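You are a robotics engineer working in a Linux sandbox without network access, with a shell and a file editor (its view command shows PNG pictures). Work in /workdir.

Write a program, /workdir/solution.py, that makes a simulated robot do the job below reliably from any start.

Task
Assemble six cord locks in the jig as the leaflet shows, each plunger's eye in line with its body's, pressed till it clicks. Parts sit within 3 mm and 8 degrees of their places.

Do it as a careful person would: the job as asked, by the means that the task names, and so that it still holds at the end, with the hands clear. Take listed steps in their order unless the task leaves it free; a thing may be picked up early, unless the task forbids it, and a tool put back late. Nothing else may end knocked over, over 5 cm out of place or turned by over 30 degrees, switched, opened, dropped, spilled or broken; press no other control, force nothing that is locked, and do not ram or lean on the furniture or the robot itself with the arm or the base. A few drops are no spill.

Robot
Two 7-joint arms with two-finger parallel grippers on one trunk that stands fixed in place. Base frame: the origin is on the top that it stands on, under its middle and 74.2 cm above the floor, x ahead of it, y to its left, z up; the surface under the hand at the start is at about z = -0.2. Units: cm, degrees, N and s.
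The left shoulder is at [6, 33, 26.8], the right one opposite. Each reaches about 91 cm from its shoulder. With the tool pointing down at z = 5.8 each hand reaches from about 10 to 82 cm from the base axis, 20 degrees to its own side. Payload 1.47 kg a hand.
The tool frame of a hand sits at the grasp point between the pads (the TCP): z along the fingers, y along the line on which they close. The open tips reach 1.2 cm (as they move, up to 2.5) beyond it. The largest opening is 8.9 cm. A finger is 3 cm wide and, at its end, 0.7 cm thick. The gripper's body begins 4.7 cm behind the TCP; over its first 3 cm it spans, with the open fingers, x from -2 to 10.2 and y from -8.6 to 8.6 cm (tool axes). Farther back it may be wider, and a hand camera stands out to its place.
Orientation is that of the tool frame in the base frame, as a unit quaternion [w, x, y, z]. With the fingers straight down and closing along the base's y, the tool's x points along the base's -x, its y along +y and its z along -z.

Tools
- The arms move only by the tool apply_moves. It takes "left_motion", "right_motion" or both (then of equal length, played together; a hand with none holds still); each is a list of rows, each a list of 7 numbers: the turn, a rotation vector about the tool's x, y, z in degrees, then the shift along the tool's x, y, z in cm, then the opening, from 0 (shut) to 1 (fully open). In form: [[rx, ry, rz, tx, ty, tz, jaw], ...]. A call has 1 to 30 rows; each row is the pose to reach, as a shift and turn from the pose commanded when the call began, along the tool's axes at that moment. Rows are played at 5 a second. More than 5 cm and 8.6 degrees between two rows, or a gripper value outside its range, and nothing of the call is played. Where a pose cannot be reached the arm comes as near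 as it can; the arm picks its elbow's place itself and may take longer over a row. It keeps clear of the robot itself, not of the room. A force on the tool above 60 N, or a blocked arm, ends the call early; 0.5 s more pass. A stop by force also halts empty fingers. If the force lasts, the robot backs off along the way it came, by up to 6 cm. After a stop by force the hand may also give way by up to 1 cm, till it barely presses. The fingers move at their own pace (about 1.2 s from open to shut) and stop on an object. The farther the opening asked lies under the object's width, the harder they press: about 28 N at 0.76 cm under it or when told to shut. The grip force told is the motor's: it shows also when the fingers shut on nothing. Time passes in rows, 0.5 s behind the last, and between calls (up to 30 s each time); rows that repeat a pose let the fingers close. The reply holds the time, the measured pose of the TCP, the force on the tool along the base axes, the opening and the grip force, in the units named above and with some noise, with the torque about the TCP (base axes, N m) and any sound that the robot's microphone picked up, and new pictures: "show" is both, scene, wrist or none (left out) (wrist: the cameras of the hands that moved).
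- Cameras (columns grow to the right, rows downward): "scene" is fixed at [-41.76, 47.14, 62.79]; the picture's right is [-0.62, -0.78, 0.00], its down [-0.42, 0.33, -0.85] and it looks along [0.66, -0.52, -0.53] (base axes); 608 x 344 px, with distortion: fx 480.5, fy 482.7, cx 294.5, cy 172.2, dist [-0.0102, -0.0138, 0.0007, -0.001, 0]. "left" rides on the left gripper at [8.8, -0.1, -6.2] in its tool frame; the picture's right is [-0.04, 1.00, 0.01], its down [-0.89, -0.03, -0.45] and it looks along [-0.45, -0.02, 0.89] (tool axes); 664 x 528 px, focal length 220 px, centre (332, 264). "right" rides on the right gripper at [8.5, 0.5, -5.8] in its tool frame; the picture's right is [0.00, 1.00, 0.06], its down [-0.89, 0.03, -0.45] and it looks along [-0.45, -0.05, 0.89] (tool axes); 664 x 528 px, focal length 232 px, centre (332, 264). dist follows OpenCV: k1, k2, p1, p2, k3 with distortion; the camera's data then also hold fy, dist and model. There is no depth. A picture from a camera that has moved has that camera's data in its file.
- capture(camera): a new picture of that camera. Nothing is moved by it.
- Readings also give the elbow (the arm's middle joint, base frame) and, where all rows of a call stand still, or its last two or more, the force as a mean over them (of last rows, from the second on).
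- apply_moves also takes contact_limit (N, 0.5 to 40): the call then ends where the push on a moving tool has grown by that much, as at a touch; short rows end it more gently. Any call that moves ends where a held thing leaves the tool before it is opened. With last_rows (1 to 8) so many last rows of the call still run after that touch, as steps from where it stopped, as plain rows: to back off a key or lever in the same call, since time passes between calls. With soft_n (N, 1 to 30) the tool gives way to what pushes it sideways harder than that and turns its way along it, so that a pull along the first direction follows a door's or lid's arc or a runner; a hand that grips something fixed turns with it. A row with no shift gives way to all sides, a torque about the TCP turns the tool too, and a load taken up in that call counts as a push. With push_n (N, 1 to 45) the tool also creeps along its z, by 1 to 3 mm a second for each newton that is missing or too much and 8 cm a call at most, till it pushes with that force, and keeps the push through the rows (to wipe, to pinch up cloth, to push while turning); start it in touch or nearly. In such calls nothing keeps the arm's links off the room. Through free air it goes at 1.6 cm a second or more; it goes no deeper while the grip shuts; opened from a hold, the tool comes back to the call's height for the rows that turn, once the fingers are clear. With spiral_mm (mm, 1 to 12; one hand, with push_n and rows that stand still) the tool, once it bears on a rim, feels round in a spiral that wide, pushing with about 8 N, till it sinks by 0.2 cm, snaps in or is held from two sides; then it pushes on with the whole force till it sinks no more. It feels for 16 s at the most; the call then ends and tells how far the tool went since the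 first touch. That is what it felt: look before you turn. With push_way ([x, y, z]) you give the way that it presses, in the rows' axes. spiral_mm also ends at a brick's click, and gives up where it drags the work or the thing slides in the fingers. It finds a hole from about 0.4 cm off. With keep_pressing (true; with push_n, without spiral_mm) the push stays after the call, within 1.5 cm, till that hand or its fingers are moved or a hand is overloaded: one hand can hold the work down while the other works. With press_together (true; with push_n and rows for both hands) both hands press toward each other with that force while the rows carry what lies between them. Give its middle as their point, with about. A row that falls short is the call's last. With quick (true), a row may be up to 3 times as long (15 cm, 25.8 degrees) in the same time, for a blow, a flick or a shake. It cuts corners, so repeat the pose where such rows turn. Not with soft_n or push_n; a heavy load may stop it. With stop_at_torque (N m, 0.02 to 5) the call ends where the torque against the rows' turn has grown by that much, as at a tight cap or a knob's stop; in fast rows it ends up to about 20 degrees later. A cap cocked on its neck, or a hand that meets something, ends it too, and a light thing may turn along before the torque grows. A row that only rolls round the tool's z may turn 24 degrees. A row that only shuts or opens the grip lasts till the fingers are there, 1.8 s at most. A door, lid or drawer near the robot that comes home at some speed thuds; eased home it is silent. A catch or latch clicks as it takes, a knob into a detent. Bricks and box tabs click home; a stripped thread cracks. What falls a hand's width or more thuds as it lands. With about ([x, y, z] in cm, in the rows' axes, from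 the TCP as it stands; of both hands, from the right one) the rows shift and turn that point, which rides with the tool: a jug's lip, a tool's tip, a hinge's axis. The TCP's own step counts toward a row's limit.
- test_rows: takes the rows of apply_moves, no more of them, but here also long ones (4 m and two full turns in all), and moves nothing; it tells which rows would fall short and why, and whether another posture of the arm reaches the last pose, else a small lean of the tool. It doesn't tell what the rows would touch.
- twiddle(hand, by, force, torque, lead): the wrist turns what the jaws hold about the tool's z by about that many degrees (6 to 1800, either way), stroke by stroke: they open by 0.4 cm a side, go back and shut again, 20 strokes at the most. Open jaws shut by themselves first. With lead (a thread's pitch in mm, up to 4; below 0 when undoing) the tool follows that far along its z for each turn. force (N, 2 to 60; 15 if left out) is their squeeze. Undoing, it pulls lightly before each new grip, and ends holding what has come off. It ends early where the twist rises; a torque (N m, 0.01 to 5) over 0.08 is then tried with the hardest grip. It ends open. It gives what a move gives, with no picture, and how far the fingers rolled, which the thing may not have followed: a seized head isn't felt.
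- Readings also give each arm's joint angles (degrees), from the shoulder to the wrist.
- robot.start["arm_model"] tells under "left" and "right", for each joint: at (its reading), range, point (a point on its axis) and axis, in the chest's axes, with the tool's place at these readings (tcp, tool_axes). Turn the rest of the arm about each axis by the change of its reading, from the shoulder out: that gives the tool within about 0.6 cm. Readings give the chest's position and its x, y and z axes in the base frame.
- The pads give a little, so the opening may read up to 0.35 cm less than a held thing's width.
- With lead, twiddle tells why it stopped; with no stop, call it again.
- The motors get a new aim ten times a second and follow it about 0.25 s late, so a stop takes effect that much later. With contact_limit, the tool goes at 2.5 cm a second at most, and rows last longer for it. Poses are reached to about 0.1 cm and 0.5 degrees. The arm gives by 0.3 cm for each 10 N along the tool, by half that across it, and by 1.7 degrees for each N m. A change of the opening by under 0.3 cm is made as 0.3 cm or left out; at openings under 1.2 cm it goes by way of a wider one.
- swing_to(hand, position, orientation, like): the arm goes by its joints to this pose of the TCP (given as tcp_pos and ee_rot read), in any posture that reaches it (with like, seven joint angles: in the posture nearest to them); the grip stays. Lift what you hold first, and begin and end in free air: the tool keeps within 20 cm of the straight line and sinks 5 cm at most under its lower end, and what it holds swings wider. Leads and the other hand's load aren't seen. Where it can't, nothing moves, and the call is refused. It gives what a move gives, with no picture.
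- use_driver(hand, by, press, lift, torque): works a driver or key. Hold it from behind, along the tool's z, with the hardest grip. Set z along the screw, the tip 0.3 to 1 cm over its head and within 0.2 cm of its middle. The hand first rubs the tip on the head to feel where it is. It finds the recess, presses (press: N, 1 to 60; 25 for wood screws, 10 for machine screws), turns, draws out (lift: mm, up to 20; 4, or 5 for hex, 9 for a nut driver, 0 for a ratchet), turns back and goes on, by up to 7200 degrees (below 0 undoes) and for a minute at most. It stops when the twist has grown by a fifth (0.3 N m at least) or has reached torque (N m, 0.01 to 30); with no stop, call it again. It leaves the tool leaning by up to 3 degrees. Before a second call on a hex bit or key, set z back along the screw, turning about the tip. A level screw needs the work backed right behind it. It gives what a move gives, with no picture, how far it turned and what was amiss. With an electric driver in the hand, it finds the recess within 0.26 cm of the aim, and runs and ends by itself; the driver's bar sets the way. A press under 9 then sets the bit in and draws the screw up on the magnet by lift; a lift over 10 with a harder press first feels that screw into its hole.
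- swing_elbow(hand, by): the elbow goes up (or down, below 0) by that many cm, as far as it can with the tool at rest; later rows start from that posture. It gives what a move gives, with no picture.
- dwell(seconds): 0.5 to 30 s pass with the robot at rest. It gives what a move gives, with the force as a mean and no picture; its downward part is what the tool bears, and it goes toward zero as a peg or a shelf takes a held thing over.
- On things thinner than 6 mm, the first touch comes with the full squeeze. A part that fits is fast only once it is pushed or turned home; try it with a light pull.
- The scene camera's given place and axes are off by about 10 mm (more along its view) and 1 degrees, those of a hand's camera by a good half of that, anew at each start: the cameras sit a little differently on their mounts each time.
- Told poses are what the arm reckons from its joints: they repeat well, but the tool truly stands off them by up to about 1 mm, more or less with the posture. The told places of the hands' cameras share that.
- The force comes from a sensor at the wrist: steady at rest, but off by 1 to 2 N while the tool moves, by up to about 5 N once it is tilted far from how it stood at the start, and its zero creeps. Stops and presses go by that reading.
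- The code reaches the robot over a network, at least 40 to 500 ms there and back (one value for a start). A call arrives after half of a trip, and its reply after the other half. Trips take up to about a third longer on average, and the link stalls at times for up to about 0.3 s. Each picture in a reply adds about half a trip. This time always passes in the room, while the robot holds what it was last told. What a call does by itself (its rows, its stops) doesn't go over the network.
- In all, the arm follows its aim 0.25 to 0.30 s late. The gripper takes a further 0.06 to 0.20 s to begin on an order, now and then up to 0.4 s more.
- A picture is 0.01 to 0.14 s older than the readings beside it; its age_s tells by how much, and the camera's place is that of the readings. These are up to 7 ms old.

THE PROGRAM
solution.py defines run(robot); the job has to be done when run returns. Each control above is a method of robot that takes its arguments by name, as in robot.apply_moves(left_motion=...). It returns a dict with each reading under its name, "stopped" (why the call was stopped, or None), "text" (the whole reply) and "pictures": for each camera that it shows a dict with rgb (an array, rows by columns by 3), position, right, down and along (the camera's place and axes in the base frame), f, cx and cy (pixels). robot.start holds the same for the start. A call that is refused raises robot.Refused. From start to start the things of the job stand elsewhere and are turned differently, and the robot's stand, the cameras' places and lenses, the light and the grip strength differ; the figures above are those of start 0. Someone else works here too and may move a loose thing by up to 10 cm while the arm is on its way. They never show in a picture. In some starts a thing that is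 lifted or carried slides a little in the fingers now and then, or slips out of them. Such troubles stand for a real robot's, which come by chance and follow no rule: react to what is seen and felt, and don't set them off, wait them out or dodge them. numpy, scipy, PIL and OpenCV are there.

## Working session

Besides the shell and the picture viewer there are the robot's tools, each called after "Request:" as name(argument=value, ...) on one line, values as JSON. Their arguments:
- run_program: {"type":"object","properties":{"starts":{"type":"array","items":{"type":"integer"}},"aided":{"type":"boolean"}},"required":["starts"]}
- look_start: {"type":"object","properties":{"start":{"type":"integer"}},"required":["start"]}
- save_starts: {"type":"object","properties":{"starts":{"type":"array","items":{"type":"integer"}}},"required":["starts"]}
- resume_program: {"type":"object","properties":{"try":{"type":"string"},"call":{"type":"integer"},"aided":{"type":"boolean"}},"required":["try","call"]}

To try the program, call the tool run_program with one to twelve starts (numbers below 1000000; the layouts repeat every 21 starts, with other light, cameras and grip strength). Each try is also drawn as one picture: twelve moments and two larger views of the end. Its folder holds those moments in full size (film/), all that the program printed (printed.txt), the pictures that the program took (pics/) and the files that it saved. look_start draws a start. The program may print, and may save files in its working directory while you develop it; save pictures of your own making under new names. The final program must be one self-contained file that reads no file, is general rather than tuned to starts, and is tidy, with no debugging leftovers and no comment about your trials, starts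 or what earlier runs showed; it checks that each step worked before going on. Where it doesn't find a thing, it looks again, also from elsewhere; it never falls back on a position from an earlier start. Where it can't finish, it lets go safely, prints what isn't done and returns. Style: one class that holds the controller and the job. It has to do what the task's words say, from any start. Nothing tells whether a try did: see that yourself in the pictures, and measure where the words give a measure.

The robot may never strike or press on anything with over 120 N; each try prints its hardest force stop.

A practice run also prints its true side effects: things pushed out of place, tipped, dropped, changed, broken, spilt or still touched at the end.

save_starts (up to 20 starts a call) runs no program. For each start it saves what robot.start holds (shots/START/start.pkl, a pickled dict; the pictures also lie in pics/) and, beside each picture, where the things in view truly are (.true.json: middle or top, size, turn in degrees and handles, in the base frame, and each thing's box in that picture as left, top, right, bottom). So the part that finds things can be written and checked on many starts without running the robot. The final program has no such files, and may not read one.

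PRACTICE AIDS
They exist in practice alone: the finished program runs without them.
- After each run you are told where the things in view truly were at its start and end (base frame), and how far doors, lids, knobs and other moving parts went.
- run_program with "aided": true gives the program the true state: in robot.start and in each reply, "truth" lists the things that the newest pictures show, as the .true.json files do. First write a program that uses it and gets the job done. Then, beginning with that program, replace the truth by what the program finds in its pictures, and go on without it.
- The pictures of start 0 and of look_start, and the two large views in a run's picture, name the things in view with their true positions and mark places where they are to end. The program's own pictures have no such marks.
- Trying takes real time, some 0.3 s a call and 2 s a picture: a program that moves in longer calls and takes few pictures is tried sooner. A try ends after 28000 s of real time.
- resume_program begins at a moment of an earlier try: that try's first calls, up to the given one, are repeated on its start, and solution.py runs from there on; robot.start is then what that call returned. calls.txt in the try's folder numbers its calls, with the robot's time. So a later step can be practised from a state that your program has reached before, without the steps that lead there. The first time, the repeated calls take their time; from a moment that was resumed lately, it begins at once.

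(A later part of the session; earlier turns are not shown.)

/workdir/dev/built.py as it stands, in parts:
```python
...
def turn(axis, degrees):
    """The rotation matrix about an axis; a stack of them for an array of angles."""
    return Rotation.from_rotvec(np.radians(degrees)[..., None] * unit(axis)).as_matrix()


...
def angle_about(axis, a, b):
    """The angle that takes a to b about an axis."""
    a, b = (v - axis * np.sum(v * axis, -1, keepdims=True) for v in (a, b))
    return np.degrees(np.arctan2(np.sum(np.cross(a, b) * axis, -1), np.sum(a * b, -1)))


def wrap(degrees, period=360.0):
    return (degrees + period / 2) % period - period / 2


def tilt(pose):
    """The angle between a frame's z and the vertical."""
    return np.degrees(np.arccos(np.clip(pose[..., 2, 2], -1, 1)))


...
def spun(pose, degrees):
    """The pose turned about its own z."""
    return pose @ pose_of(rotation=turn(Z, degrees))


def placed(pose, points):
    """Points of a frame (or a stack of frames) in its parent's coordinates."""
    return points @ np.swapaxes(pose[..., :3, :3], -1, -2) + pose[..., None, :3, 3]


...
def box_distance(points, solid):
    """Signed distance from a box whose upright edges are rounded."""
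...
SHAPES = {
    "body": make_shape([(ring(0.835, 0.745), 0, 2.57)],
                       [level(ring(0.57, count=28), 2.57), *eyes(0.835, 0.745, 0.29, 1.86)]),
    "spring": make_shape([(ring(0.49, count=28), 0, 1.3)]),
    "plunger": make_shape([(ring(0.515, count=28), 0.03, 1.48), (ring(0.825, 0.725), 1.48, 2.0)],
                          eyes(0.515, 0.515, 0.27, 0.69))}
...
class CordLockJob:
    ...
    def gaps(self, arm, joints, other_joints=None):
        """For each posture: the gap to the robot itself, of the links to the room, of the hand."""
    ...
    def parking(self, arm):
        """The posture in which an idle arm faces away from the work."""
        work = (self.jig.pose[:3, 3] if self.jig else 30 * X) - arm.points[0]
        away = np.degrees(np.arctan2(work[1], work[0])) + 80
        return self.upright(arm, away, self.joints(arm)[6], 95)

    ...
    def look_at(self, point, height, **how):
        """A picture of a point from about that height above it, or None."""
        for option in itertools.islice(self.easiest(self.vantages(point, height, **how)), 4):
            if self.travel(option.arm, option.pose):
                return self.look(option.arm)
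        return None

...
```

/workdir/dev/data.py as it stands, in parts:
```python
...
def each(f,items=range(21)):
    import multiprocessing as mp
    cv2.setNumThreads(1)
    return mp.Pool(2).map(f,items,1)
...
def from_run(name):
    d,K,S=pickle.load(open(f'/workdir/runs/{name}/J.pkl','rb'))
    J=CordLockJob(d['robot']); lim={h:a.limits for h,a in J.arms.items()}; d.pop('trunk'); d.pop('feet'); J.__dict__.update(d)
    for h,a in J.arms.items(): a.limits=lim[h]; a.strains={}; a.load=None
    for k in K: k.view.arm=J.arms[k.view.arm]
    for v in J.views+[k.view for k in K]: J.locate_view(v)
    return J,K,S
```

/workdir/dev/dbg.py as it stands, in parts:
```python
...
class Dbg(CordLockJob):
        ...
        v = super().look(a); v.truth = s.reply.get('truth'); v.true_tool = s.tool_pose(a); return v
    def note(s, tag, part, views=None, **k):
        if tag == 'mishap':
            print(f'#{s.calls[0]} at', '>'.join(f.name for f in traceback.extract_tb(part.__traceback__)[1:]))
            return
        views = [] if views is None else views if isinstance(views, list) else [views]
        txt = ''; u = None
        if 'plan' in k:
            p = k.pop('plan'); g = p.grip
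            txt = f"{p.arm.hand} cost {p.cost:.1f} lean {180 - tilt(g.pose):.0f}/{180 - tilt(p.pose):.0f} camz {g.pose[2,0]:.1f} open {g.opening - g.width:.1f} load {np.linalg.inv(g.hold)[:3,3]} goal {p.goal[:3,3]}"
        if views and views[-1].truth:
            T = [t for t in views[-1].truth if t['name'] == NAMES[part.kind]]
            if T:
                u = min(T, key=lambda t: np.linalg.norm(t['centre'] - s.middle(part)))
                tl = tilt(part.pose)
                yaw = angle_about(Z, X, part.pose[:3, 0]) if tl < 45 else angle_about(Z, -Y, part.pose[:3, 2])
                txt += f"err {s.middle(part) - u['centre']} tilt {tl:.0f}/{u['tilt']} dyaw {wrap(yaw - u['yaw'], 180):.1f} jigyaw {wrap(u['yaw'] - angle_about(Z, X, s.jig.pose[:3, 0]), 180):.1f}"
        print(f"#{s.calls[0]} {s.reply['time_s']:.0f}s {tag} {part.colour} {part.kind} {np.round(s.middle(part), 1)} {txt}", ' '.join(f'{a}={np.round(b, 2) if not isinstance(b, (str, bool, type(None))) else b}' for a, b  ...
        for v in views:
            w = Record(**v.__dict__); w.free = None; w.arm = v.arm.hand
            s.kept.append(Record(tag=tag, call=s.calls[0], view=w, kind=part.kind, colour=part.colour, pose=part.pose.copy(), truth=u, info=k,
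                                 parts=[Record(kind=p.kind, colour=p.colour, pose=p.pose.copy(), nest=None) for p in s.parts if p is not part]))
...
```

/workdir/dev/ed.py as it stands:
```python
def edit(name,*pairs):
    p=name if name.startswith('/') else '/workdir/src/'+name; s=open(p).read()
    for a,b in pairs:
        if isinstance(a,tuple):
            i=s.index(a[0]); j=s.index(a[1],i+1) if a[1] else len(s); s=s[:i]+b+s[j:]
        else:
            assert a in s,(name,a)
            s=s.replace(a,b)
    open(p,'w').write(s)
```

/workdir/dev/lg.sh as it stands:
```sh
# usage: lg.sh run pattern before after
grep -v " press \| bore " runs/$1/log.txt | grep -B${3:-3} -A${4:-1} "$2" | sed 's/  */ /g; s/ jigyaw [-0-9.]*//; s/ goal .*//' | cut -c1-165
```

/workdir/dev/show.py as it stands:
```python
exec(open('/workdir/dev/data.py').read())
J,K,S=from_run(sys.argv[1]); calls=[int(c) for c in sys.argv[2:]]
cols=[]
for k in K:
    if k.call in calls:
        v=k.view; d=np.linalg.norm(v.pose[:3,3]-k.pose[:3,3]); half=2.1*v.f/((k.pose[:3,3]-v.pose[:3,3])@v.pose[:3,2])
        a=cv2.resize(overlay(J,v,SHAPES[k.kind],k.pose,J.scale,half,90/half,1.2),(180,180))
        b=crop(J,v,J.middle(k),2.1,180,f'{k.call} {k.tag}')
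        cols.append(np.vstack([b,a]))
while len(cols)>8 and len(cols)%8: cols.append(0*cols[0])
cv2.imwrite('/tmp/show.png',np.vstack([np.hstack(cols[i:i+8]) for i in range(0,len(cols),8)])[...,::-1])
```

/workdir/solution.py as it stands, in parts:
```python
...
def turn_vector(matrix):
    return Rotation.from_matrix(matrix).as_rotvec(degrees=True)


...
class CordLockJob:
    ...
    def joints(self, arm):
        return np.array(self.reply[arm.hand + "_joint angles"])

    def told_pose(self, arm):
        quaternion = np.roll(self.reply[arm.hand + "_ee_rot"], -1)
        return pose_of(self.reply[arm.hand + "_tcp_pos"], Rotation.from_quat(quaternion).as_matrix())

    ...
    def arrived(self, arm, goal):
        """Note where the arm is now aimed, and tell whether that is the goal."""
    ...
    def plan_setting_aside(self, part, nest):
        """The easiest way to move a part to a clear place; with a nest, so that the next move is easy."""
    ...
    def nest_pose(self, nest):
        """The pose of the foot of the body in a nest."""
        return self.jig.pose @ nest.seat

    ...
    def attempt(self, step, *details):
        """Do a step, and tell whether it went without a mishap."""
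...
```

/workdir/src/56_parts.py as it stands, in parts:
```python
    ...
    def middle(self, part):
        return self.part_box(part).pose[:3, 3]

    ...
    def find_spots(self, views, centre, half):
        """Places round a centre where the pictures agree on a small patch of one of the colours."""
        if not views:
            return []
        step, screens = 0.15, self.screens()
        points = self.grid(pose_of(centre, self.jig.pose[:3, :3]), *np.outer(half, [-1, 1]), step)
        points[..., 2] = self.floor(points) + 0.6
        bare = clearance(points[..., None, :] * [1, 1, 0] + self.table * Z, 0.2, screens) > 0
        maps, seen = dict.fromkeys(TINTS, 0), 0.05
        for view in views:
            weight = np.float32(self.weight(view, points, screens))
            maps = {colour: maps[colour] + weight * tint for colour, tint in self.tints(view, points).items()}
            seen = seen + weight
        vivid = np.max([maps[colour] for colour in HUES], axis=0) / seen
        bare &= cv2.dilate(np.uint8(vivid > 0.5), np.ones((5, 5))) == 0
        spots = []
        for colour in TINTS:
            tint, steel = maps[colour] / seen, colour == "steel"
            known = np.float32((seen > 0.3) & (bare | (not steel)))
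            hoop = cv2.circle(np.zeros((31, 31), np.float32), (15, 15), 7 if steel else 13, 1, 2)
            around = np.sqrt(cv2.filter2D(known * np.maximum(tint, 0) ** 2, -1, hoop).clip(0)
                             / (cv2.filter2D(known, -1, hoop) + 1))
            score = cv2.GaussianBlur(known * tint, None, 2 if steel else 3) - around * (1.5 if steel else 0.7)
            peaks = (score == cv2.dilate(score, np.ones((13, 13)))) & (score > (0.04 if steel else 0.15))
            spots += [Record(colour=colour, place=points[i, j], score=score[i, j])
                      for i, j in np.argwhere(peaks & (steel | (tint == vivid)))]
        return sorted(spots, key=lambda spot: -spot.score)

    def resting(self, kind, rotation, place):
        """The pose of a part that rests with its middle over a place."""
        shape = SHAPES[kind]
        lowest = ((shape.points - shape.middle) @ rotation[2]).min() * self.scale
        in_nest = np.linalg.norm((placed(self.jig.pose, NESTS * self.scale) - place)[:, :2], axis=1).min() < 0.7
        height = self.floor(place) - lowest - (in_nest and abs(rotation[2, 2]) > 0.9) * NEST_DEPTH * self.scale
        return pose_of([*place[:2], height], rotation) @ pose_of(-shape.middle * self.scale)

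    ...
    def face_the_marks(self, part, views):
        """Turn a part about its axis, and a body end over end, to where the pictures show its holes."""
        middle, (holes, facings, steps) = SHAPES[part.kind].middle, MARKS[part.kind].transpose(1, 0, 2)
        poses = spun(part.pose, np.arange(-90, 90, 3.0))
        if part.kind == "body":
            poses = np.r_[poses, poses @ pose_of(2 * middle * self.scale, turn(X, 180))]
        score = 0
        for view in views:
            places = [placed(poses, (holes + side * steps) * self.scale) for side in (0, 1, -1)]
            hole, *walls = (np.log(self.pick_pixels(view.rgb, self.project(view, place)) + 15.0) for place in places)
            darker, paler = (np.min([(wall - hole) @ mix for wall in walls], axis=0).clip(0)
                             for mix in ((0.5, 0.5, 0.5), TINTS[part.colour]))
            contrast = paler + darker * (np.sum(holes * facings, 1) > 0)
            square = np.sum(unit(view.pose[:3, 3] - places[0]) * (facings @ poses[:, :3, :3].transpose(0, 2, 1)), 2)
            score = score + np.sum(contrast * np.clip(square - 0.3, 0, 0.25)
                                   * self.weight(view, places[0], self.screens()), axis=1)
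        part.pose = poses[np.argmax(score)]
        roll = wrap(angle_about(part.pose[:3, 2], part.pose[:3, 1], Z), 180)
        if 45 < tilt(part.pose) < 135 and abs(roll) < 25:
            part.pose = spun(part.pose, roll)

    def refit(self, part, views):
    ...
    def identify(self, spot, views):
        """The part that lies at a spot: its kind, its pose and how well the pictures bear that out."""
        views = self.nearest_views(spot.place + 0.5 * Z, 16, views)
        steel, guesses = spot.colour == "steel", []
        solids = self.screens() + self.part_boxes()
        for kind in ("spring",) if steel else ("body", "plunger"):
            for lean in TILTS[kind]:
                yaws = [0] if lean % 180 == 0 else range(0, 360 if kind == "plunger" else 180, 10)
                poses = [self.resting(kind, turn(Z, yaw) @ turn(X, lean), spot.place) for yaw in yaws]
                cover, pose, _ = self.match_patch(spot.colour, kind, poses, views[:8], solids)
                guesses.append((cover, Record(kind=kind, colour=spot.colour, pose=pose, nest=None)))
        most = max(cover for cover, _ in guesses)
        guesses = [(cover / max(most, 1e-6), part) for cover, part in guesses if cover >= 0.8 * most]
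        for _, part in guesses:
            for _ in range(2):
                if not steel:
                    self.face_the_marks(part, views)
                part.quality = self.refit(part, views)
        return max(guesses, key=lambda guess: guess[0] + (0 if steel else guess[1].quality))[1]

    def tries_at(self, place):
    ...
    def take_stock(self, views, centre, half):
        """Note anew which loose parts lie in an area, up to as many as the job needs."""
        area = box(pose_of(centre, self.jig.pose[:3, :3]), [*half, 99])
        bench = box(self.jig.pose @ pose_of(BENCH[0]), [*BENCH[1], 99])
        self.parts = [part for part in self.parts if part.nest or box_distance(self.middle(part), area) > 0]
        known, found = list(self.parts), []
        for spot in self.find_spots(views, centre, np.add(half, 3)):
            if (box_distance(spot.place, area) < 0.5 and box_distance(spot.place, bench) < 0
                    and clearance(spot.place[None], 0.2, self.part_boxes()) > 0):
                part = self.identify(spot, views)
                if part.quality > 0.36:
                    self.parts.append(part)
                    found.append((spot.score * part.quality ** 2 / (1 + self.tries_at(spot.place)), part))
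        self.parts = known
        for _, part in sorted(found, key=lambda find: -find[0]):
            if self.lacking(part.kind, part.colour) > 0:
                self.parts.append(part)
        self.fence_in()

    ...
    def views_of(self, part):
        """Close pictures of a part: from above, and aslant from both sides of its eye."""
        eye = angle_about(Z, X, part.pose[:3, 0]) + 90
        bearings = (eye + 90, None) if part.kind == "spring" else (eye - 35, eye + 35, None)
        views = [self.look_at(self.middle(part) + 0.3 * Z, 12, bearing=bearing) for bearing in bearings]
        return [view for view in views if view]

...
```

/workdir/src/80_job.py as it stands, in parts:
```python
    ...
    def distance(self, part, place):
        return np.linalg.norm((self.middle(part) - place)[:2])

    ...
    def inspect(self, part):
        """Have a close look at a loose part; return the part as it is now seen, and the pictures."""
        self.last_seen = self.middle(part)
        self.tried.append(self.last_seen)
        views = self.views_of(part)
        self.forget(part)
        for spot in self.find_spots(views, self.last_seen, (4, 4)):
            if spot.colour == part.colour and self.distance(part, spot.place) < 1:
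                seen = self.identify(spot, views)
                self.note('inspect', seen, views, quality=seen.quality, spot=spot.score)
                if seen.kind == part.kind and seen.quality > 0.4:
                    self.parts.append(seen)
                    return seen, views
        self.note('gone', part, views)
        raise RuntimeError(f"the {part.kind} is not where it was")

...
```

```bash
cd /workdir && for s in 8 16; do sh dev/lg.sh 027_start$s "Mishap" 2 1 | cut -c1-150 | head -60; echo ======; done; grep Mishap runs/027_start12/log.txt | uniq -c
```

```text
#423 975s plan yellow plunger [ 22.6 -20.2 0.4] right cost 3.1 lean 45/36 camz 0.7 open 0.9 load [0.01 0. 3.6 ]
#430 992s hover yellow plunger [ 22.6 -20.2 0.4] err [-0.05 -0.04 -0.04] tilt 81/81 dyaw 0.7 quality=0.54 moved=0.04
Mishap: the arm found no free way
#448 at go_on_with>fit_part>insert>hover
======
#153 406s inspect red body [9.2 5.4 0.9] err [ 0. 0.05 -0.08] tilt 0/0 dyaw -2.6 quality=0.55 spot=0.8399999737739563
#153 406s plan red body [9.2 5.4 0.9] right cost 3.5 lean 30/30 camz -0.5 open 0.9 load [1.55 0. 3.85]
Mishap: the arm found no free way
#155 at go_on_with>fit_part>pick_up>hover
--
#612 1478s inspect red plunger [ 9.3 15.2 0.3] err [-0.03 -0.06 0. ] tilt 81/81 dyaw -0.4 quality=0.54 spot=0.8600000143051147
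#612 1478s aside red plunger [ 9.3 15.2 0.3] right cost 4.0 lean 0/0 camz 0.0 open 0.9 load [-0. 0.99 2.25]
Mishap: the arm found no free way
#620 at go_on_with>fit_part>pick_up>hover
--
#875 2051s aside red plunger [ 9.3 15.3 0.3] right cost 3.6 lean 0/0 camz 0.0 open 0.9 load [ 0. -0.99 2.25]
#884 2078s hover red plunger [ 9.3 15.3 0.3] err [-0.05 -0.04 0. ] tilt 81/81 dyaw -0.3 quality=0.66 moved=0.09
Mishap: the arm found no free way
#896 at go_on_with>fit_part>set_down>hover
#920 2146s inspect red plunger [ 9.3 15.2 0.3] err [ 0.03 -0.02 0. ] tilt 81/81 dyaw 0.8 quality=0.48 spot=0.8700000047683716
#920 2146s aside red plunger [ 9.3 15.2 0.3] right cost 4.1 lean 0/0 camz 0.0 open 0.9 load [ 0.54 -0.99 2.25]
Mishap: the arm found no free way
#928 at go_on_with>fit_part>pick_up>hover
#1014 2285s inspect red plunger [ 9.3 15.2 0.3] err [ 0.04 -0.01 0. ] tilt 81/81 dyaw 0.2 quality=0.51 spot=0.8600000143051147
#1014 2285s aside red plunger [ 9.3 15.2 0.3] right cost 4.1 lean 0/0 camz 0.0 open 0.9 load [-1.11 0.41 2.37]
Mishap: the arm found no free way
#1022 at go_on_with>fit_part>pick_up>hover
#1072 2374s inspect red plunger [ 9.3 15.2 0.3] err [ 0.03 -0.03 0. ] tilt 81/81 dyaw 0.4 quality=0.51 spot=0.8500000238418579
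#1072 2374s aside red plunger [ 9.3 15.2 0.3] left cost 5.5 lean 22/22 camz 0.4 open 0.9 load [-2.75 0. 1.7 ]
Mishap: the arm found no free way
#1073 at go_on_with>fit_part>pick_up>hover
#1151 2524s inspect red plunger [ 9.3 15.2 0.3] err [ 0.05 -0.03 0. ] tilt 81/81 dyaw 0.3 quality=0.49 spot=0.8600000143051147
#1151 2524s aside red plunger [ 9.3 15.2 0.3] right cost 3.4 lean 15/15 camz 0.3 open 0.9 load [ 0.44 -0.41 2.78]
Mishap: the arm found no free way
#1158 at go_on_with>fit_part>pick_up>hover
#1242 2682s inspect red plunger [ 9.3 15.2 0.3] err [ 0.03 -0.02 0. ] tilt 81/81 dyaw 0.7 quality=0.47 spot=0.8500000238418579
#1242 2682s aside red plunger [ 9.3 15.2 0.3] right cost 4.1 lean 0/0 camz 0.0 open 0.9 load [2.73 0.41 2.37]
Mishap: the arm found no free way
#1249 at go_on_with>fit_part>pick_up>hover
======
      1 Mishap: the body is not where it was
      1 Mishap: the part slipped out of the fingers
      7 Mishap: the body is not where it was
      1 Mishap: no body was found for nest 5
      7 Mishap: the body is not where it was
      1 Mishap: no body was found for nest 5
      7 Mishap: the body is not where it was
      1 Mishap: no body was found for nest 5
      7 Mishap: the body is not where it was
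      1 Mishap: no body was found for nest 5
      7 Mishap: the body is not where it was
      1 Mishap: the fingers met something on their way down
      8 Mishap: the body is not where it was
```

```bash
cd /workdir && grep -n "slipped" -B4 -A12 runs/027_start12/log.txt | sed 's/  */ /g; s/ jigyaw [-0-9.]*//; s/ goal .*//' | cut -c1-150; grep "fingers met" -B3 -A3 runs/027_start12/log.txt | sed 's/  */ /g; s/ jigyaw [-0-9.]*//; s/ goal .*//' | cut -c1-150; python3 dev/show.py 027_start3 649 1157; cp /tmp/show.png /tmp/a.png
```

```text
36-#261 604s inspect blue body [ 36.2 -33.7 0.3] err [-0.01 0.01 0.02] tilt 0/0 dyaw -1.4 quality=0.54 spot=0.5600000023841858
37-#261 604s plan blue body [ 36.2 -33.7 0.3] right cost 0.8 lean 15/15 camz 0.3 open 0.9 load [-0.53 -0. 4.09]
38-#263 608s hover blue body [ 36.2 -33.7 0.3] err [-0.01 0.01 0.02] tilt 0/0 dyaw -1.4 quality=0.74 moved=0.07
39-#268 !! apply_moves stopped in row 11 (right hand): the held thing left the tool; the commanded pose is now the measured one None
40:Mishap: the part slipped out of the fingers
41-#268 at go_on_with>fit_part>insert>hover>travel>play>arrived
42-#286 653s inspect blue body [ 32.5 -21.7 -0.2] err [-0. -0.09 -0.12] tilt 90/90 dyaw -5.6 quality=0.28 spot=0.7400000095367432
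43-#286 653s gone blue body [ 32.5 -21.6 -0.2] err [ 0.03 -0.04 -0.12] tilt 90/90 dyaw -0.5 
44-Mishap: the body is not where it was
45-#286 at go_on_with>fit_part>inspect
46-#302 683s inspect blue body [ 32.5 -21.7 -0.2] err [ 0. -0.06 -0.12] tilt 90/90 dyaw -3.0 quality=0.26 spot=0.7400000095367432
47-#302 683s gone blue body [ 32.5 -21.6 -0.2] err [ 0.03 -0.04 -0.12] tilt 90/90 dyaw -0.6 
48-Mishap: the body is not where it was
49-#302 at go_on_with>fit_part>inspect
50-#320 715s inspect blue body [ 32.5 -21.7 -0.2] err [-0.01 -0.09 -0.12] tilt 90/90 dyaw -5.2 quality=0.28 spot=0.7400000095367432
51-#320 715s gone blue body [ 32.5 -21.6 -0.2] err [-0.03 -0.01 -0.12] tilt 90/90 dyaw -1.4 
52-Mishap: the body is not where it was
#1572 3164s inspect red plunger [ 34.8 -21.2 -0.3] err [-0.01 -0.06 -0.01] tilt 81/81 dyaw -0.1 quality=0.46 spot=0.699999988079071
#1572 3164s plan red plunger [ 34.8 -21.2 -0.3] right cost 3.2 lean 45/36 camz 0.7 open 0.9 load [-0.05 0. 3.52]
#1575 3170s hover red plunger [ 34.8 -21.2 -0.3] err [-0.01 -0.06 -0.01] tilt 81/81 dyaw -0.1 quality=0.65 moved=0.05
Mishap: the fingers met something on their way down
#1577 at go_on_with>fit_part>pick_up>take_hold
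#1582 3187s bore red body [ 21.2 -11.3 0.9] err [ 0.01 -0. 0.03] tilt 0/0 dyaw 0.1 tint=1.1 head=0.03999999910593033 coil=0.4000000059604645
#1596 3210s inspect red plunger [ 34.8 -21.1 -0.3] err [ 0.04 -0.02 -0.01] tilt 81/81 dyaw 0.6 quality=0.49 spot=0.75
```

View /tmp/a.png

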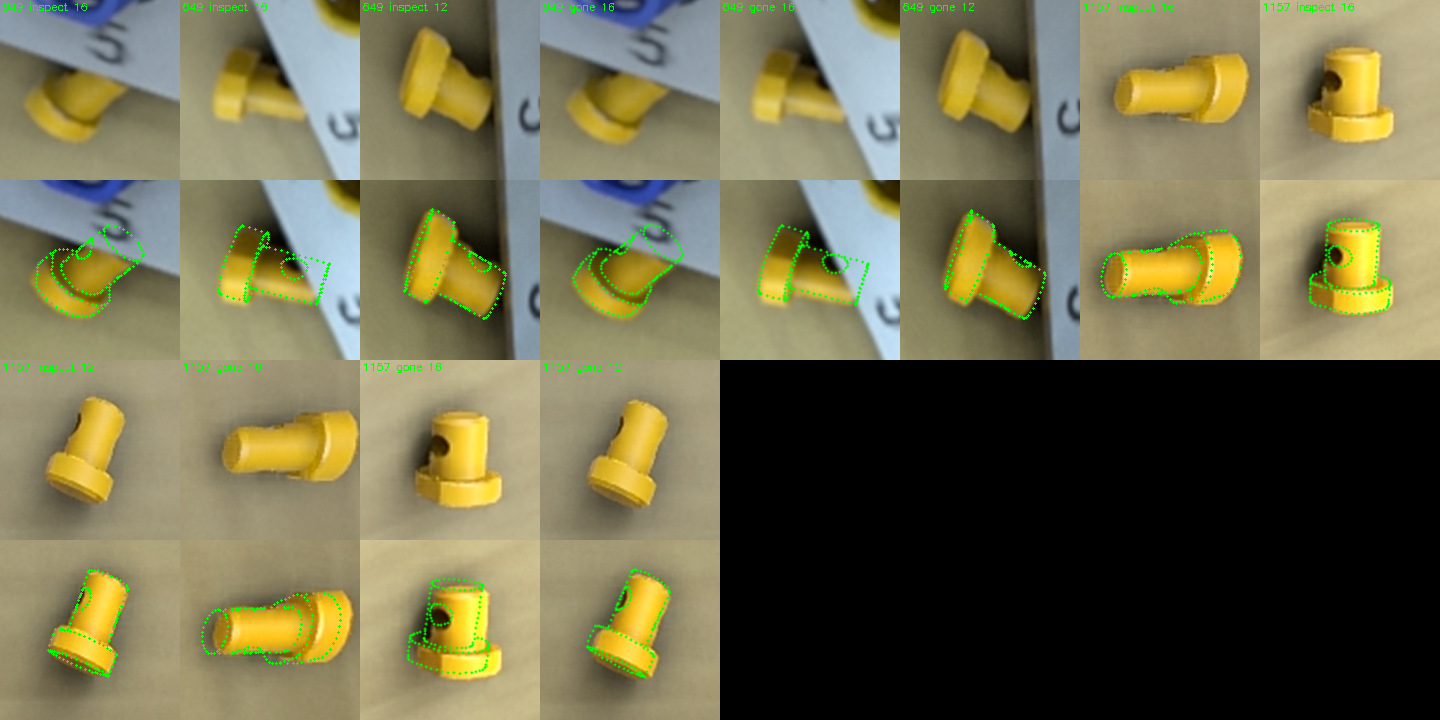

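```bash
cd /workdir && python3 - <<'E'
exec(open('dev/ed.py').read())
edit('56_parts.py',("""        roll = wrap(angle_about(part.pose[:3, 2], part.pose[:3, 1], Z), 180)
        if 45 < tilt(part.pose) < 135 and abs(roll) < 25:
            part.pose = spun(part.pose, roll)
""",'''
    def settle(self, part):
        """Let a lying part rest on both its ends, and on its flat if it nearly does."""
        roll = wrap(angle_about(part.pose[:3, 2], part.pose[:3, 1], Z), 180)
        rotations = (turn(np.cross(Z, part.pose[:3, 2]), np.arange(-8, 8.1, 0.5))
                     @ spun(part.pose, roll * (abs(roll) < 25))[:3, :3])
        poses = np.array([self.resting(part.kind, rotation, self.middle(part)) for rotation in rotations])
        part.pose = poses[placed(poses, SHAPES[part.kind].middle[None] * self.scale)[:, 0, 2].argmin()]
'''),("""                    self.face_the_marks(part, views)
""","""                    self.face_the_marks(part, views)
                if not steel and 45 < tilt(part.pose) < 135:
                    self.settle(part)
"""))
edit('/workdir/dev/dbg.py',("np.round(b, 2) if","np.round(np.float64(b), 2) if"))
E
cat > dev/t39.py <<'E'
exec(open('/workdir/dev/data.py').read())
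np.set_printoptions(precision=2, suppress=True, linewidth=200)
def one(run):
    J,K,S=from_run(run); out=[]; seen=set()
    for call in sorted({k.call for k in K if k.tag=='inspect'}):
        ks=[k for k in K if k.call==call and k.tag=='inspect']; k=ks[0]; u=k.truth
        key=(k.kind,*np.round(J.middle(k)[:2]))
        if k.kind=='spring' or u['tilt']<10 or list(seen).count(key): continue
        seen.add(key)
        J.parts=k.parts; V=[x.view for x in ks]
        sp=min(J.find_spots(V,J.middle(k),(4,4)),key=lambda s:J.distance(k,s.place)+9*(s.colour!=k.colour))
        p=J.identify(sp,V)
        if k.info['quality']<.48 or p.quality<.48 or u['tilt']!=81: print(run,call,k.colour,p.kind,f"q {k.info['quality']:.2f}>{p.quality:.2f} tilt {tilt(p.pose):.0f}/{u['tilt']} roll {wrap(angle_about(p.pose[:3, 2], p.pose[:3, 1], Z), 180):.0f}",J.middle(p)-u['centre'],flush=True)
each(one,sys.argv[1:])
E
python3 dev/t39.py 027_start3 027_start12 027_start16 027_start8; grep -h "inspect steel" runs/027*/log.txt | sed 's/.*quality/q/' | tr '\n' ' '; grep -h " bore " runs/027*/log.txt | python3 -c "
import sys,re
print(sorted({tuple(round(float(x),1 if i<2 else 2) for i,x in enumerate(re.findall(r'=(\S+)',l))) for l in sys.stdin},key=lambda t:t[2]))"
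```

```text
027_start12 286 blue body q 0.28>0.33 tilt 90/90 roll -45 [ 0.   -0.06 -0.03]
027_start3 536 red plunger q 0.49>0.47 tilt 82/81 roll 0 [-0.04  0.02 -0.05]
027_start12 302 blue body q 0.26>0.31 tilt 90/90 roll 60 [ 0.01 -0.05 -0.03]
027_start3 612 yellow plunger q 0.44>0.41 tilt 82/81 roll 0 [ 0.01 -0.01 -0.05]
027_start3 649 yellow plunger q 0.38>0.43 tilt 78/77 roll -66 [-0. -0.  0.]
027_start12 1176 red plunger q 0.40>0.37 tilt 82/81 roll 0 [ 0.04 -0.03 -0.01]
027_start12 1229 yellow plunger q 0.43>0.41 tilt 82/81 roll 0 [ 0.01  0.09 -0.01]
027_start12 1572 red plunger q 0.46>0.50 tilt 82/81 roll 0 [-0.   -0.03 -0.01]
027_start16 495 blue plunger q 0.47>0.45 tilt 82/81 roll 0 [-0.03  0.03 -0.01]
027_start16 512 blue plunger q 0.49>0.48 tilt 82/81 roll 0 [ 0.02  0.03 -0.01]
027_start8 403 yellow plunger q 0.42>0.40 tilt 82/81 roll 0 [ 0.02 -0.05 -0.05]
027_start8 423 yellow plunger q 0.47>0.45 tilt 82/81 roll -0 [-0.05 -0.04 -0.05]
027_start16 646 red plunger q 0.45>0.42 tilt 82/81 roll 0 [ 0.05  0.05 -0.01]
027_start16 690 yellow plunger q 0.45>0.42 tilt 82/81 roll 0 [-0.04  0.02 -0.01]
027_start16 769 yellow plunger q 0.43>0.43 tilt 78/77 roll -87 [-0.01  0.03 -0.05]
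027_start8 714 yellow plunger q 0.48>0.47 tilt 82/81 roll 0 [ 0.03 -0.01 -0.05]
027_start16 1335 red plunger q 0.47>0.45 tilt 82/81 roll -0 [ 0.06 -0.   -0.01]
027_start8 783 blue plunger q 0.46>0.44 tilt 82/81 roll 0 [ 0.    0.02 -0.05]
q=1 spot=0.18000000715255737 q=1 spot=0.11999999731779099 q=1 spot=0.11999999731779099 q=1 spot=0.10000000149011612 q=1 spot=0.09000000357627869 q=1 spot=0.11999999731779099 q=1 spot=0.10999999940395355 q=0.75 spot=0.05999999865889549 q=0.96 spot=0.05000000074505806 q=1 spot=0.10999999940395355 q=1 spot=0.1899999976158142 q=1 spot=0.10000000149011612 q=1 spot=0.10999999940395355 q=1 spot=0.11999999731779099 q=1 spot=0.10000000149011612 q=1 spot=0.11999999731779099 q=1 spot=0.07999999821186066 q=1 spot=0.10000000149011612 q=1 spot=0.12999999523162842 q=1 spot=0.11999999731779099 q=1 spot=0.11999999731779099 q=1 spot=0.10999999940395355 q=1 spot=0.07999999821186066 [(2.1, 0.1, 0.19), (1.8, 0.1, 0.24), (1.6, 0.1, 0.26), (1.8, 0.1, 0.26), (1.0, 0.1, 0.26), (1.4, 0.1, 0.28), (1.2, 0.0, 0.28), (1.8, 0.1, 0.28), (1.6, 0.1, 0.29), (1.8, 0.1, 0.3), (1.0, 0.1, 0.3), (1.1, 0.1, 0.3), (1.1, 0.0, 0.31), (1.8, 0.1, 0.32), (1.1, 0.0, 0.32), (1.8, 0.1, 0.33), (1.6, 0.1, 0.34), (1.4, 0.1, 0.35), (1.0, 0.1, 0.36), (1.4, 0.1, 0.37), (1.4, 0.0, 0.37), (1.0, 0.0, 0.38), (1.4, 0.1, 0.39), (1.5, 0.0, 0.4), (1.4, 0.1, 0.4), (1.1, 0.0, 0.4), (1.3, 0.1, 0.42), (1.2, 0.0, 0.44), (1.1, 0.0, 0.44), (1.3, 0.1, 0.45), (1.2, 0.1, 0.45), (1.4, 0.1, 0.46), (1.3, 0.1, 0.46), (1.1, 0.0, 0.48), (1.3, 0.1, 0.48), (1.0, 0.0, 0.49), (1.4, 0.1, 0.5), (1.3, 0.1, 0.52), (1.4, 0.0, 0.54)]
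```

```bash
cd /workdir && grep "inspect steel.*spot=0.0[56]" runs/027*/log.txt | cut -c1-140; python3 dev/show.py 027_start12 286 1176; python3 -c "
import cv2; im=cv2.imread('/tmp/show.png'); import numpy as np
cv2.imwrite('/tmp/a.png',np.hstack([im[:360,:540],im[:360,1080:],im[360:,:180]]))"
```

```text
runs/027_start16/log.txt:#413 1052s inspect steel spring [38.1 -0.7  0.3] err [ 0.01 -0.08 -0.01] tilt 0/0 dyaw 68.0 jigyaw 27.1 quality=0.7
runs/027_start16/log.txt:#434 1102s inspect steel spring [ 9.  -5.8  0.3] err [ 0.06 -0.01 -0.01] tilt 0/0 dyaw 5.0 jigyaw -89.9 quality=0.9
```

View /tmp/a.png

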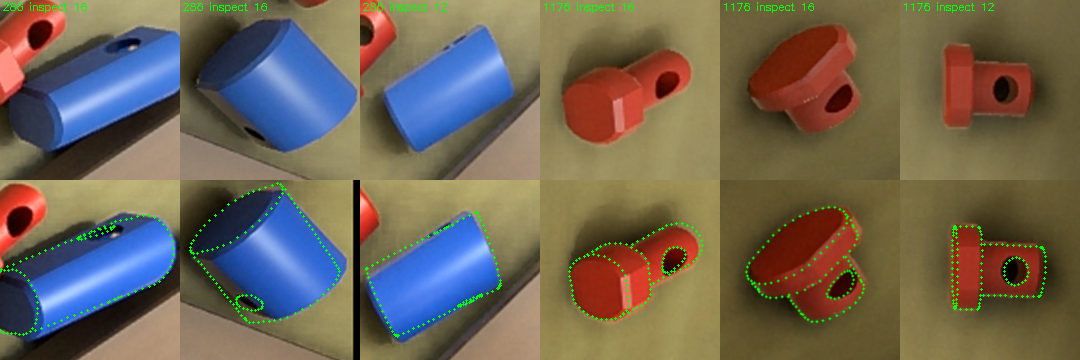

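```bash
cd /workdir && python3 dev/show.py 027_start16 413 434; grep "inspect steel" runs/027_start16/log.txt | sed 's/tilt.*qual/q/'
```

```text
#374 956s inspect steel spring [ 17.1 -14.5   0.3] err [ 0.01 -0.03 -0.01] qity=1 spot=0.11999999731779099
#393 1005s inspect steel spring [15.   7.7  0.3] err [ 0.    0.   -0.01] qity=1 spot=0.10999999940395355
#413 1052s inspect steel spring [38.1 -0.7  0.3] err [ 0.01 -0.08 -0.01] qity=0.75 spot=0.05999999865889549
#434 1102s inspect steel spring [ 9.  -5.8  0.3] err [ 0.06 -0.01 -0.01] qity=0.96 spot=0.05000000074505806
#455 1148s inspect steel spring [ 21.5 -36.    0.3] err [-0.01 -0.03 -0.01] qity=1 spot=0.10999999940395355
#475 1192s inspect steel spring [ 13.1 -25.4   0.3] err [-0.04  0.01 -0.01] qity=1 spot=0.1899999976158142
```

View /tmp/show.png

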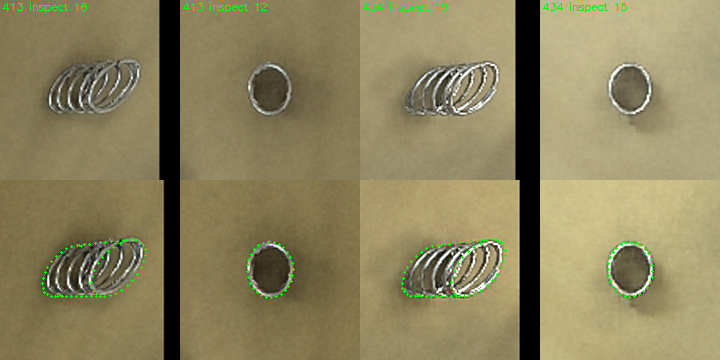

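```bash
cd /workdir && python3 - <<'E'
exec(open('dev/ed.py').read())
edit('56_parts.py',("(0.04 if steel else 0.15)","(0.025 if steel else 0.15)"),
("""            if (box_distance(spot.place, area) < 0.5 and box_distance(spot.place, bench) < 0
""","""            if (spot.score > 0.04 and box_distance(spot.place, area) < 0.5 and box_distance(spot.place, bench) < 0
"""),("part.quality > 0.36","part.quality > 0.32"),
(("        eye = angle_about(Z, X, part.pose[:3, 0]) + 90","        return [view for view in views if view]"),
"""        side = angle_about(Z, X, part.pose[:3, 0]) + 90 * (part.kind != "spring")
        views = [self.look_at(self.middle(part) + 0.3 * Z, 12, bearing=bearing)
                 for bearing in (side - 35, side + 35, None)]
"""))
edit('80_job.py',("seen.quality > 0.4","seen.quality > 0.22"))
E
cat dev/t30.py; cat > dev/t40.py <<'E'
exec(open('/workdir/dev/data.py').read())
np.set_printoptions(precision=0, suppress=True, linewidth=200)
for run in sys.argv[1:]:
    J,K,S=from_run(run)
    for s in S:
        if s.why:
            a=J.arms[s.hand]; a.gap=s.gap; q=np.linspace(s.start,s.k['like'],40)
            g=J.gaps(a,q,s.other)[0]
            print(run[4:],s.call,s.hand[0],s.start,np.array(s.k['like']),'gap %.1f@%d'%(g.min(),g.argmin()),s.why[:75])
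E
python3 dev/t40.py 027_start16 027_start8 027_start3 027_start12
```

```text
exec(open('/workdir/dev/data.py').read())
import re, collections
np.set_printoptions(precision=0, suppress=True, linewidth=200)
s=int(sys.argv[1])
d,K,S=pickle.load(open(f'runs/025_start{s}/J.pkl','rb'))
print(''.join((w.hand[0].upper() if w.why else w.hand[0]) for w in S))
for i,w in enumerate(S[int(sys.argv[2]):int(sys.argv[3])]):
    print(w.call,w.hand[0],'X' if w.why else ' ',np.int32(w.start),np.int32(w.k['like']),np.int32(w.k['position']),np.int32(w.other[:2]), '' if w.why else int(np.abs(np.subtract(w.end,w.k['like'])).max()))
start16 523 r [102. -30. -25. 170. -86.  71. 139.] [ 80.  19.  -3. 120. -30.  43. -75.] gap 7.3@8 it found no way there; nothing moved
start16 881 r [ 92.  16.  -6. 125.   3.  39. -87.] [ 68.  19.  18. 125.  -9.  38. -78.] gap 5.4@19 it found no way there; nothing moved
start16 881 r [ 92.  16.  -6. 125.   3.  39. -87.] [ 66.   4.  21. 116.  -2.  61. -83.] gap 5.6@0 it found no way there; nothing moved
start16 1152 r [  72.   24.    8.  112.   -4.   45. -131.] [  45.   27.   45.  106.  -14.   69. -151.] gap 4.6@22 it found no way there; nothing moved
start16 1156 r [  72.   24.    8.  112.   -4.   45. -131.] [  70.   27.   16.  109.   -3.   59. -160.] gap 4.1@39 it found no way there; nothing moved
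start16 1248 r [  81.   22.   -2.  111.    1.   46. -132.] [  34.   23.   56.  118.  -25.   51. -172.] gap 4.6@38 it found no way there; nothing moved
start16 1262 r [ 85.   4.   0. 122.   0.  54. -95.] [ 62.   4.  24. 122.  -2.  54. -92.] gap 7.2@39 it found no way there; nothing moved
start16 1264 r [ 85.   5.   0. 122.   0.  54. -95.] [117.   5. -31. 122.   3.  54. -96.] gap 7.2@39 it found no way there; nothing moved
start16 1266 r [ 85.   5.   0. 122.   0.  54. -95.] [ 31.   7.  57. 122.  -8.  54. -88.] gap 7.2@39 it found no way there; nothing moved
start8 435 r [-73. -19. 149. 121. -36.  44. -70.] [ 69.  22.  11. 118. -55.  51. -56.] gap 7.7@23 it found no way there; nothing moved
start8 436 r [-65.  -6. 144. 111. -34.  65. -81.] [ 69.  22.  11. 118. -55.  51. -56.] gap 7.5@2 it found no way there; nothing moved
start3 99 r [ 81.   7.   6. 125.  -1.  48. 106.] [ 85.   8.   5. 121.  -1.  51. 120.] gap 6.7@39 it found no way there; nothing moved
start3 103 r [ 80.   3.   6. 122.  -0.  55. 106.] [114.   8. -26. 121.   5.  52. 116.] gap 6.7@39 it found no way there; nothing moved
start3 121 r [ 68.   5.  24. 125.  -2.  50.  63.] [ 68.   7.  27. 123.  -4.  51.  68.] gap 5.7@39 it found no way there; nothing moved
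start3 123 r [ 68.   5.  23. 125.  -2.  50.  63.] [107.   6. -12. 123.   2.  51.  64.] gap 5.7@39 it found no way there; nothing moved
start3 125 r [ 68.   5.  23. 125.  -2.  50.  63.] [ 45.   9.  52. 123.  -9.  51.  72.] gap 5.7@39 it found no way there; nothing moved
start3 127 r [ 68.   5.  23. 125.  -2.  50.  63.] [ 23.  21.  76. 122. -26.  55.  84.] gap 5.2@22 it found no way there; nothing moved
start3 135 r [ 65.   2.  24. 128.  -1.  50.  36.] [ -7.  17.  95. 131. -22.  53.  12.] gap 4.7@21 it found no way there; nothing moved
start3 141 r [ 65.   2.  24. 128.  -1.  50.  36.] [ -1.  17.  84. 127. -21.  53. -24.] gap 4.7@25 it found no way there; nothing moved
start3 147 r [ 65.   2.  24. 128.  -1.  50.  36.] [  4.  17.  90. 129. -22.  53.  48.] gap 4.7@23 it found no way there; nothing moved
start3 147 r [ 65.   2.  24. 128.  -1.  50.  36.] [ -9.  19. 106. 124. -21.  63.  47.] gap 4.9@18 it found no way there; nothing moved
start12 220 l [ 11.   6.  47. 136.  -7.  40.  63.] [-16. -40.   0.  95.   0. 125.  82.] gap 9.1@39 it found no way there; nothing moved
```

```bash
cd /workdir && ls runs/027_start16; sed -n '153,156p;616,621p;881,897p' runs/027_start16/calls.txt | cut -c1-200; sed -n '98,101p' runs/027_start3/calls.txt | cut -c1-200; python3 - <<'E'
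exec(open('/workdir/dev/data.py').read())
for r in ('027_start16','027_start3','027_start8','027_start12'):
    J,K,S=from_run(r); print(r,[a.points[0].round(1) for a in J.arms.values()], J.jig.pose[:3,3].round(1), [J.parking(a).round() for a in J.arms.values()])
E
```

```text
J.pkl
calls.txt
film
film.png
log.txt
pics
printed.txt
solution.py
153 406.3 s apply_moves
154 410.9 s apply_moves
155 413.9 s swing_to
156 419.2 s swing_to
616 1487.2 s apply_moves
617 1488.3 s apply_moves
618 1490.1 s apply_moves
619 1491.3 s apply_moves
620 1493.1 s apply_moves
621 1495.2 s apply_moves
881 2070.7 s apply_moves
882 2075.9 s apply_moves
883 2077.2 s apply_moves
884 2078.3 s apply_moves
885 2079.8 s apply_moves
886 2082.7 s apply_moves
887 2085.1 s apply_moves
888 2086.6 s apply_moves
889 2087.8 s apply_moves
890 2089.6 s apply_moves
891 2090.8 s apply_moves
892 2092.6 s apply_moves
893 2093.8 s apply_moves
894 2095.8 s apply_moves
895 2097.0 s apply_moves
896 2098.9 s apply_moves
897 2100.0 s apply_moves
98 246.8 s apply_moves
99 248.6 s apply_moves
100 250.3 s apply_moves
101 251.2 s apply_moves
027_start16 [array([ 6. , 33. , 26.8]), array([  6. , -33. ,  26.8])] [23.7  6.1  1.1] [array([-23., -40.,   0.,  95.,   0., 125., 142.]), array([146., -40.,   0.,  95.,   0., 125., 145.])]
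027_start3 [array([ 6. , 33. , 26.8]), array([  6. , -33. ,  26.8])] [27.4  6.6  1. ] [array([-29., -40.,   0.,  95.,   0., 125., 117.]), array([142., -40.,   0.,  95.,   0., 125., -32.])]
027_start8 [array([ 6. , 33. , 26.8]), array([  6. , -33. ,  26.8])] [27.5  5.   1.3] [array([-28., -40.,   0.,  95.,   0., 125., 155.]), array([ 141.,  -40.,    0.,   95.,    0.,  125., -118.])]
027_start12 [array([ 6. , 33. , 26.8]), array([  6. , -33. ,  26.8])] [23.2 -1.9  0.5] [array([-16., -40.,   0.,  95.,   0., 125., -22.]), array([141., -40.,   0.,  95.,   0., 125., 107.])]
```

View /workdir/runs/027_start16/film.png

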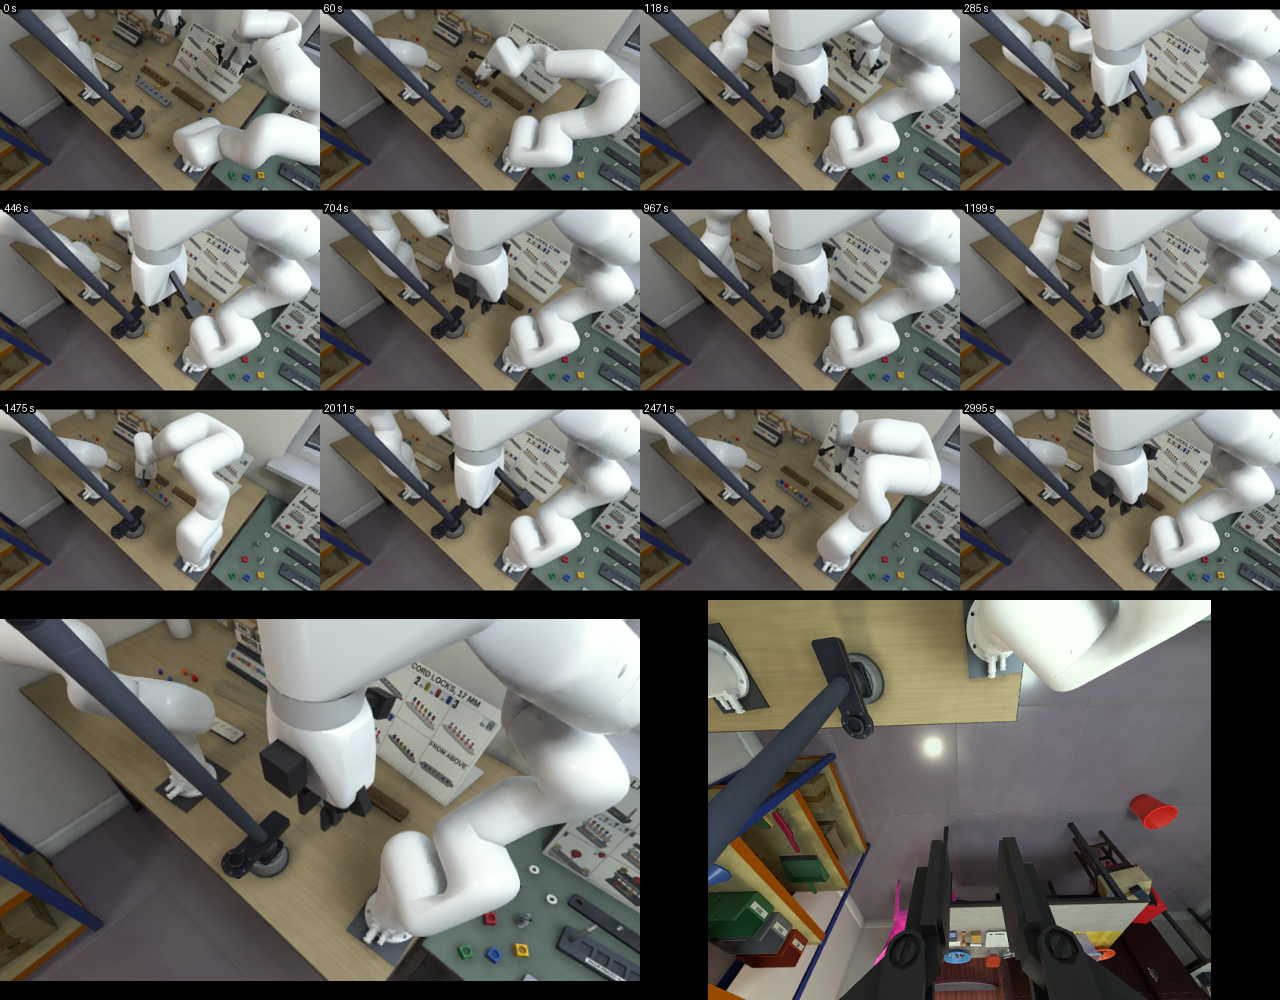

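```bash
cd /workdir && head -30 dev/e7.py | cut -c1-200; grep -n "fell\|short" dev/e*.py | head -5
```

```text
import pickle
def run(robot):
    class E(CordLockJob):
        def look(s,a):
            v=super().look(a); v.truth=s.reply.get('truth'); v.other=s.joints(s.other(a)); return v
        def look_at(s,p,h,**k):
            t=s.reply['time_s']; v=super().look_at(p,h,**k)
            log.append((k['arms'][0].hand,np.round(p),v and np.round(v.pose[:3,3]),round(s.reply['time_s']-t,1))); return v
    log=[]; J=E(robot); L=None
    try:
        if J.take_bearings(): L=J.scan_bench()
    finally:
        for v in J.views: v.free=v.looks=None
        J.robot=Record(start=robot.start); pickle.dump((J.__dict__,L,log),open('J.pkl','wb'))
        print(len(J.views),sum(l[2] is None for l in log),J.jig and np.round(J.jig.pose[:3,3],2),J.scale,J.table)
```

```bash
cd /workdir && cat > dev/res.py <<'E'
# usage: python3 dev/res.py RUN CALL test.py : builds solution.py with the state of that run and test(J) as the job
exec(open('/workdir/dev/data.py').read())
import base64
J,K,S=from_run(sys.argv[1]); call=int(sys.argv[2])
k=[k for k in K if k.call<=call][-1] if K[0].call<=call else K[0]
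parts=k.parts+[Record(kind=k.kind,colour=k.colour,pose=k.pose,nest=None)]*(k.tag!='bore')
st=dict(table=J.table,scale=J.scale,jig=J.jig,leaflet=J.leaflet,racks=J.racks,extent=J.extent,fences=J.fences,parts=parts,last_seen=J.jig.pose[:3,3],
  nests=[Record(number=n.number,colour=n.colour,parts=[],checked=0,clicked=False,yaws={'body':0},seat=n.seat) for n in J.nests])
for n in st['nests']:
    for kind in ('body','spring','plunger'):
        c=[p for p in parts if p.kind==kind and J.distance(p,J.nest_pose(n)[:3,3])<.5]
        if not c: break
        c[0].nest=n; c[0].turns=0; n.parts.append(c[0]); n.checked+=1
blob=base64.b64encode(pickle.dumps((st,{h:(a.errors,a.mount) for h,a in J.arms.items()}))).decode()
src=''.join(open(f).read() for f in sorted(glob.glob('/workdir/src/*.py')))+open('/workdir/dev/dbg.py').read()+open(sys.argv[3]).read()+f'''
import base64
def _assemble(J):
    st,arms=pickle.loads(base64.b64decode("{blob}")); J.__dict__.update(st)
    for h,a in J.arms.items(): a.errors,a.mount=arms[h]
    test(J)
Dbg.assemble=_assemble
'''
open('/workdir/solution.py','w').write(src); print('built')
E
python3 - <<'E'
exec(open('dev/ed.py').read())
edit('/workdir/dev/dbg.py',("    def note(s,","""    def arrived(s, a, goal):
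        ok = super().arrived(a, goal)
        if not ok and not s.reply['stopped']:
            off = np.linalg.inv(goal) @ s.told_pose(a)
            print(f'#{s.calls[0]} short', a.hand, goal[:3, 3].round(), off[:3, 3].round(1), turn_vector(off[:3, :3]).round(), s.joints(a).round(), 'gaps', np.ravel(s.gaps(a, s.joints(a)[None])).round(1),
                  [l for l in s.reply['text'].split('\\n') if not l.startswith(('left', 'right', 'time', 'chest', 'truth'))][:2])
        return ok
    def note(s,"""))
E
cat > dev/x1.py <<'E'
def test(J):
    p=min(J.parts,key=lambda p:J.distance(p,np.array([9.3,15.2,0])))
    for i in range(2):
        plan=J.plan_setting_aside(p,None); a=plan.grip.arm; a.gap=plan.grip.opening
        print('try',a.hand,plan.grip.pose[:3,3],plan.grip.pose[:3,0]); print(J.attempt(J.hover,a,plan.grip.pose))
E
python3 dev/res.py 027_start16 612 dev/x1.py
```

```text
built
```

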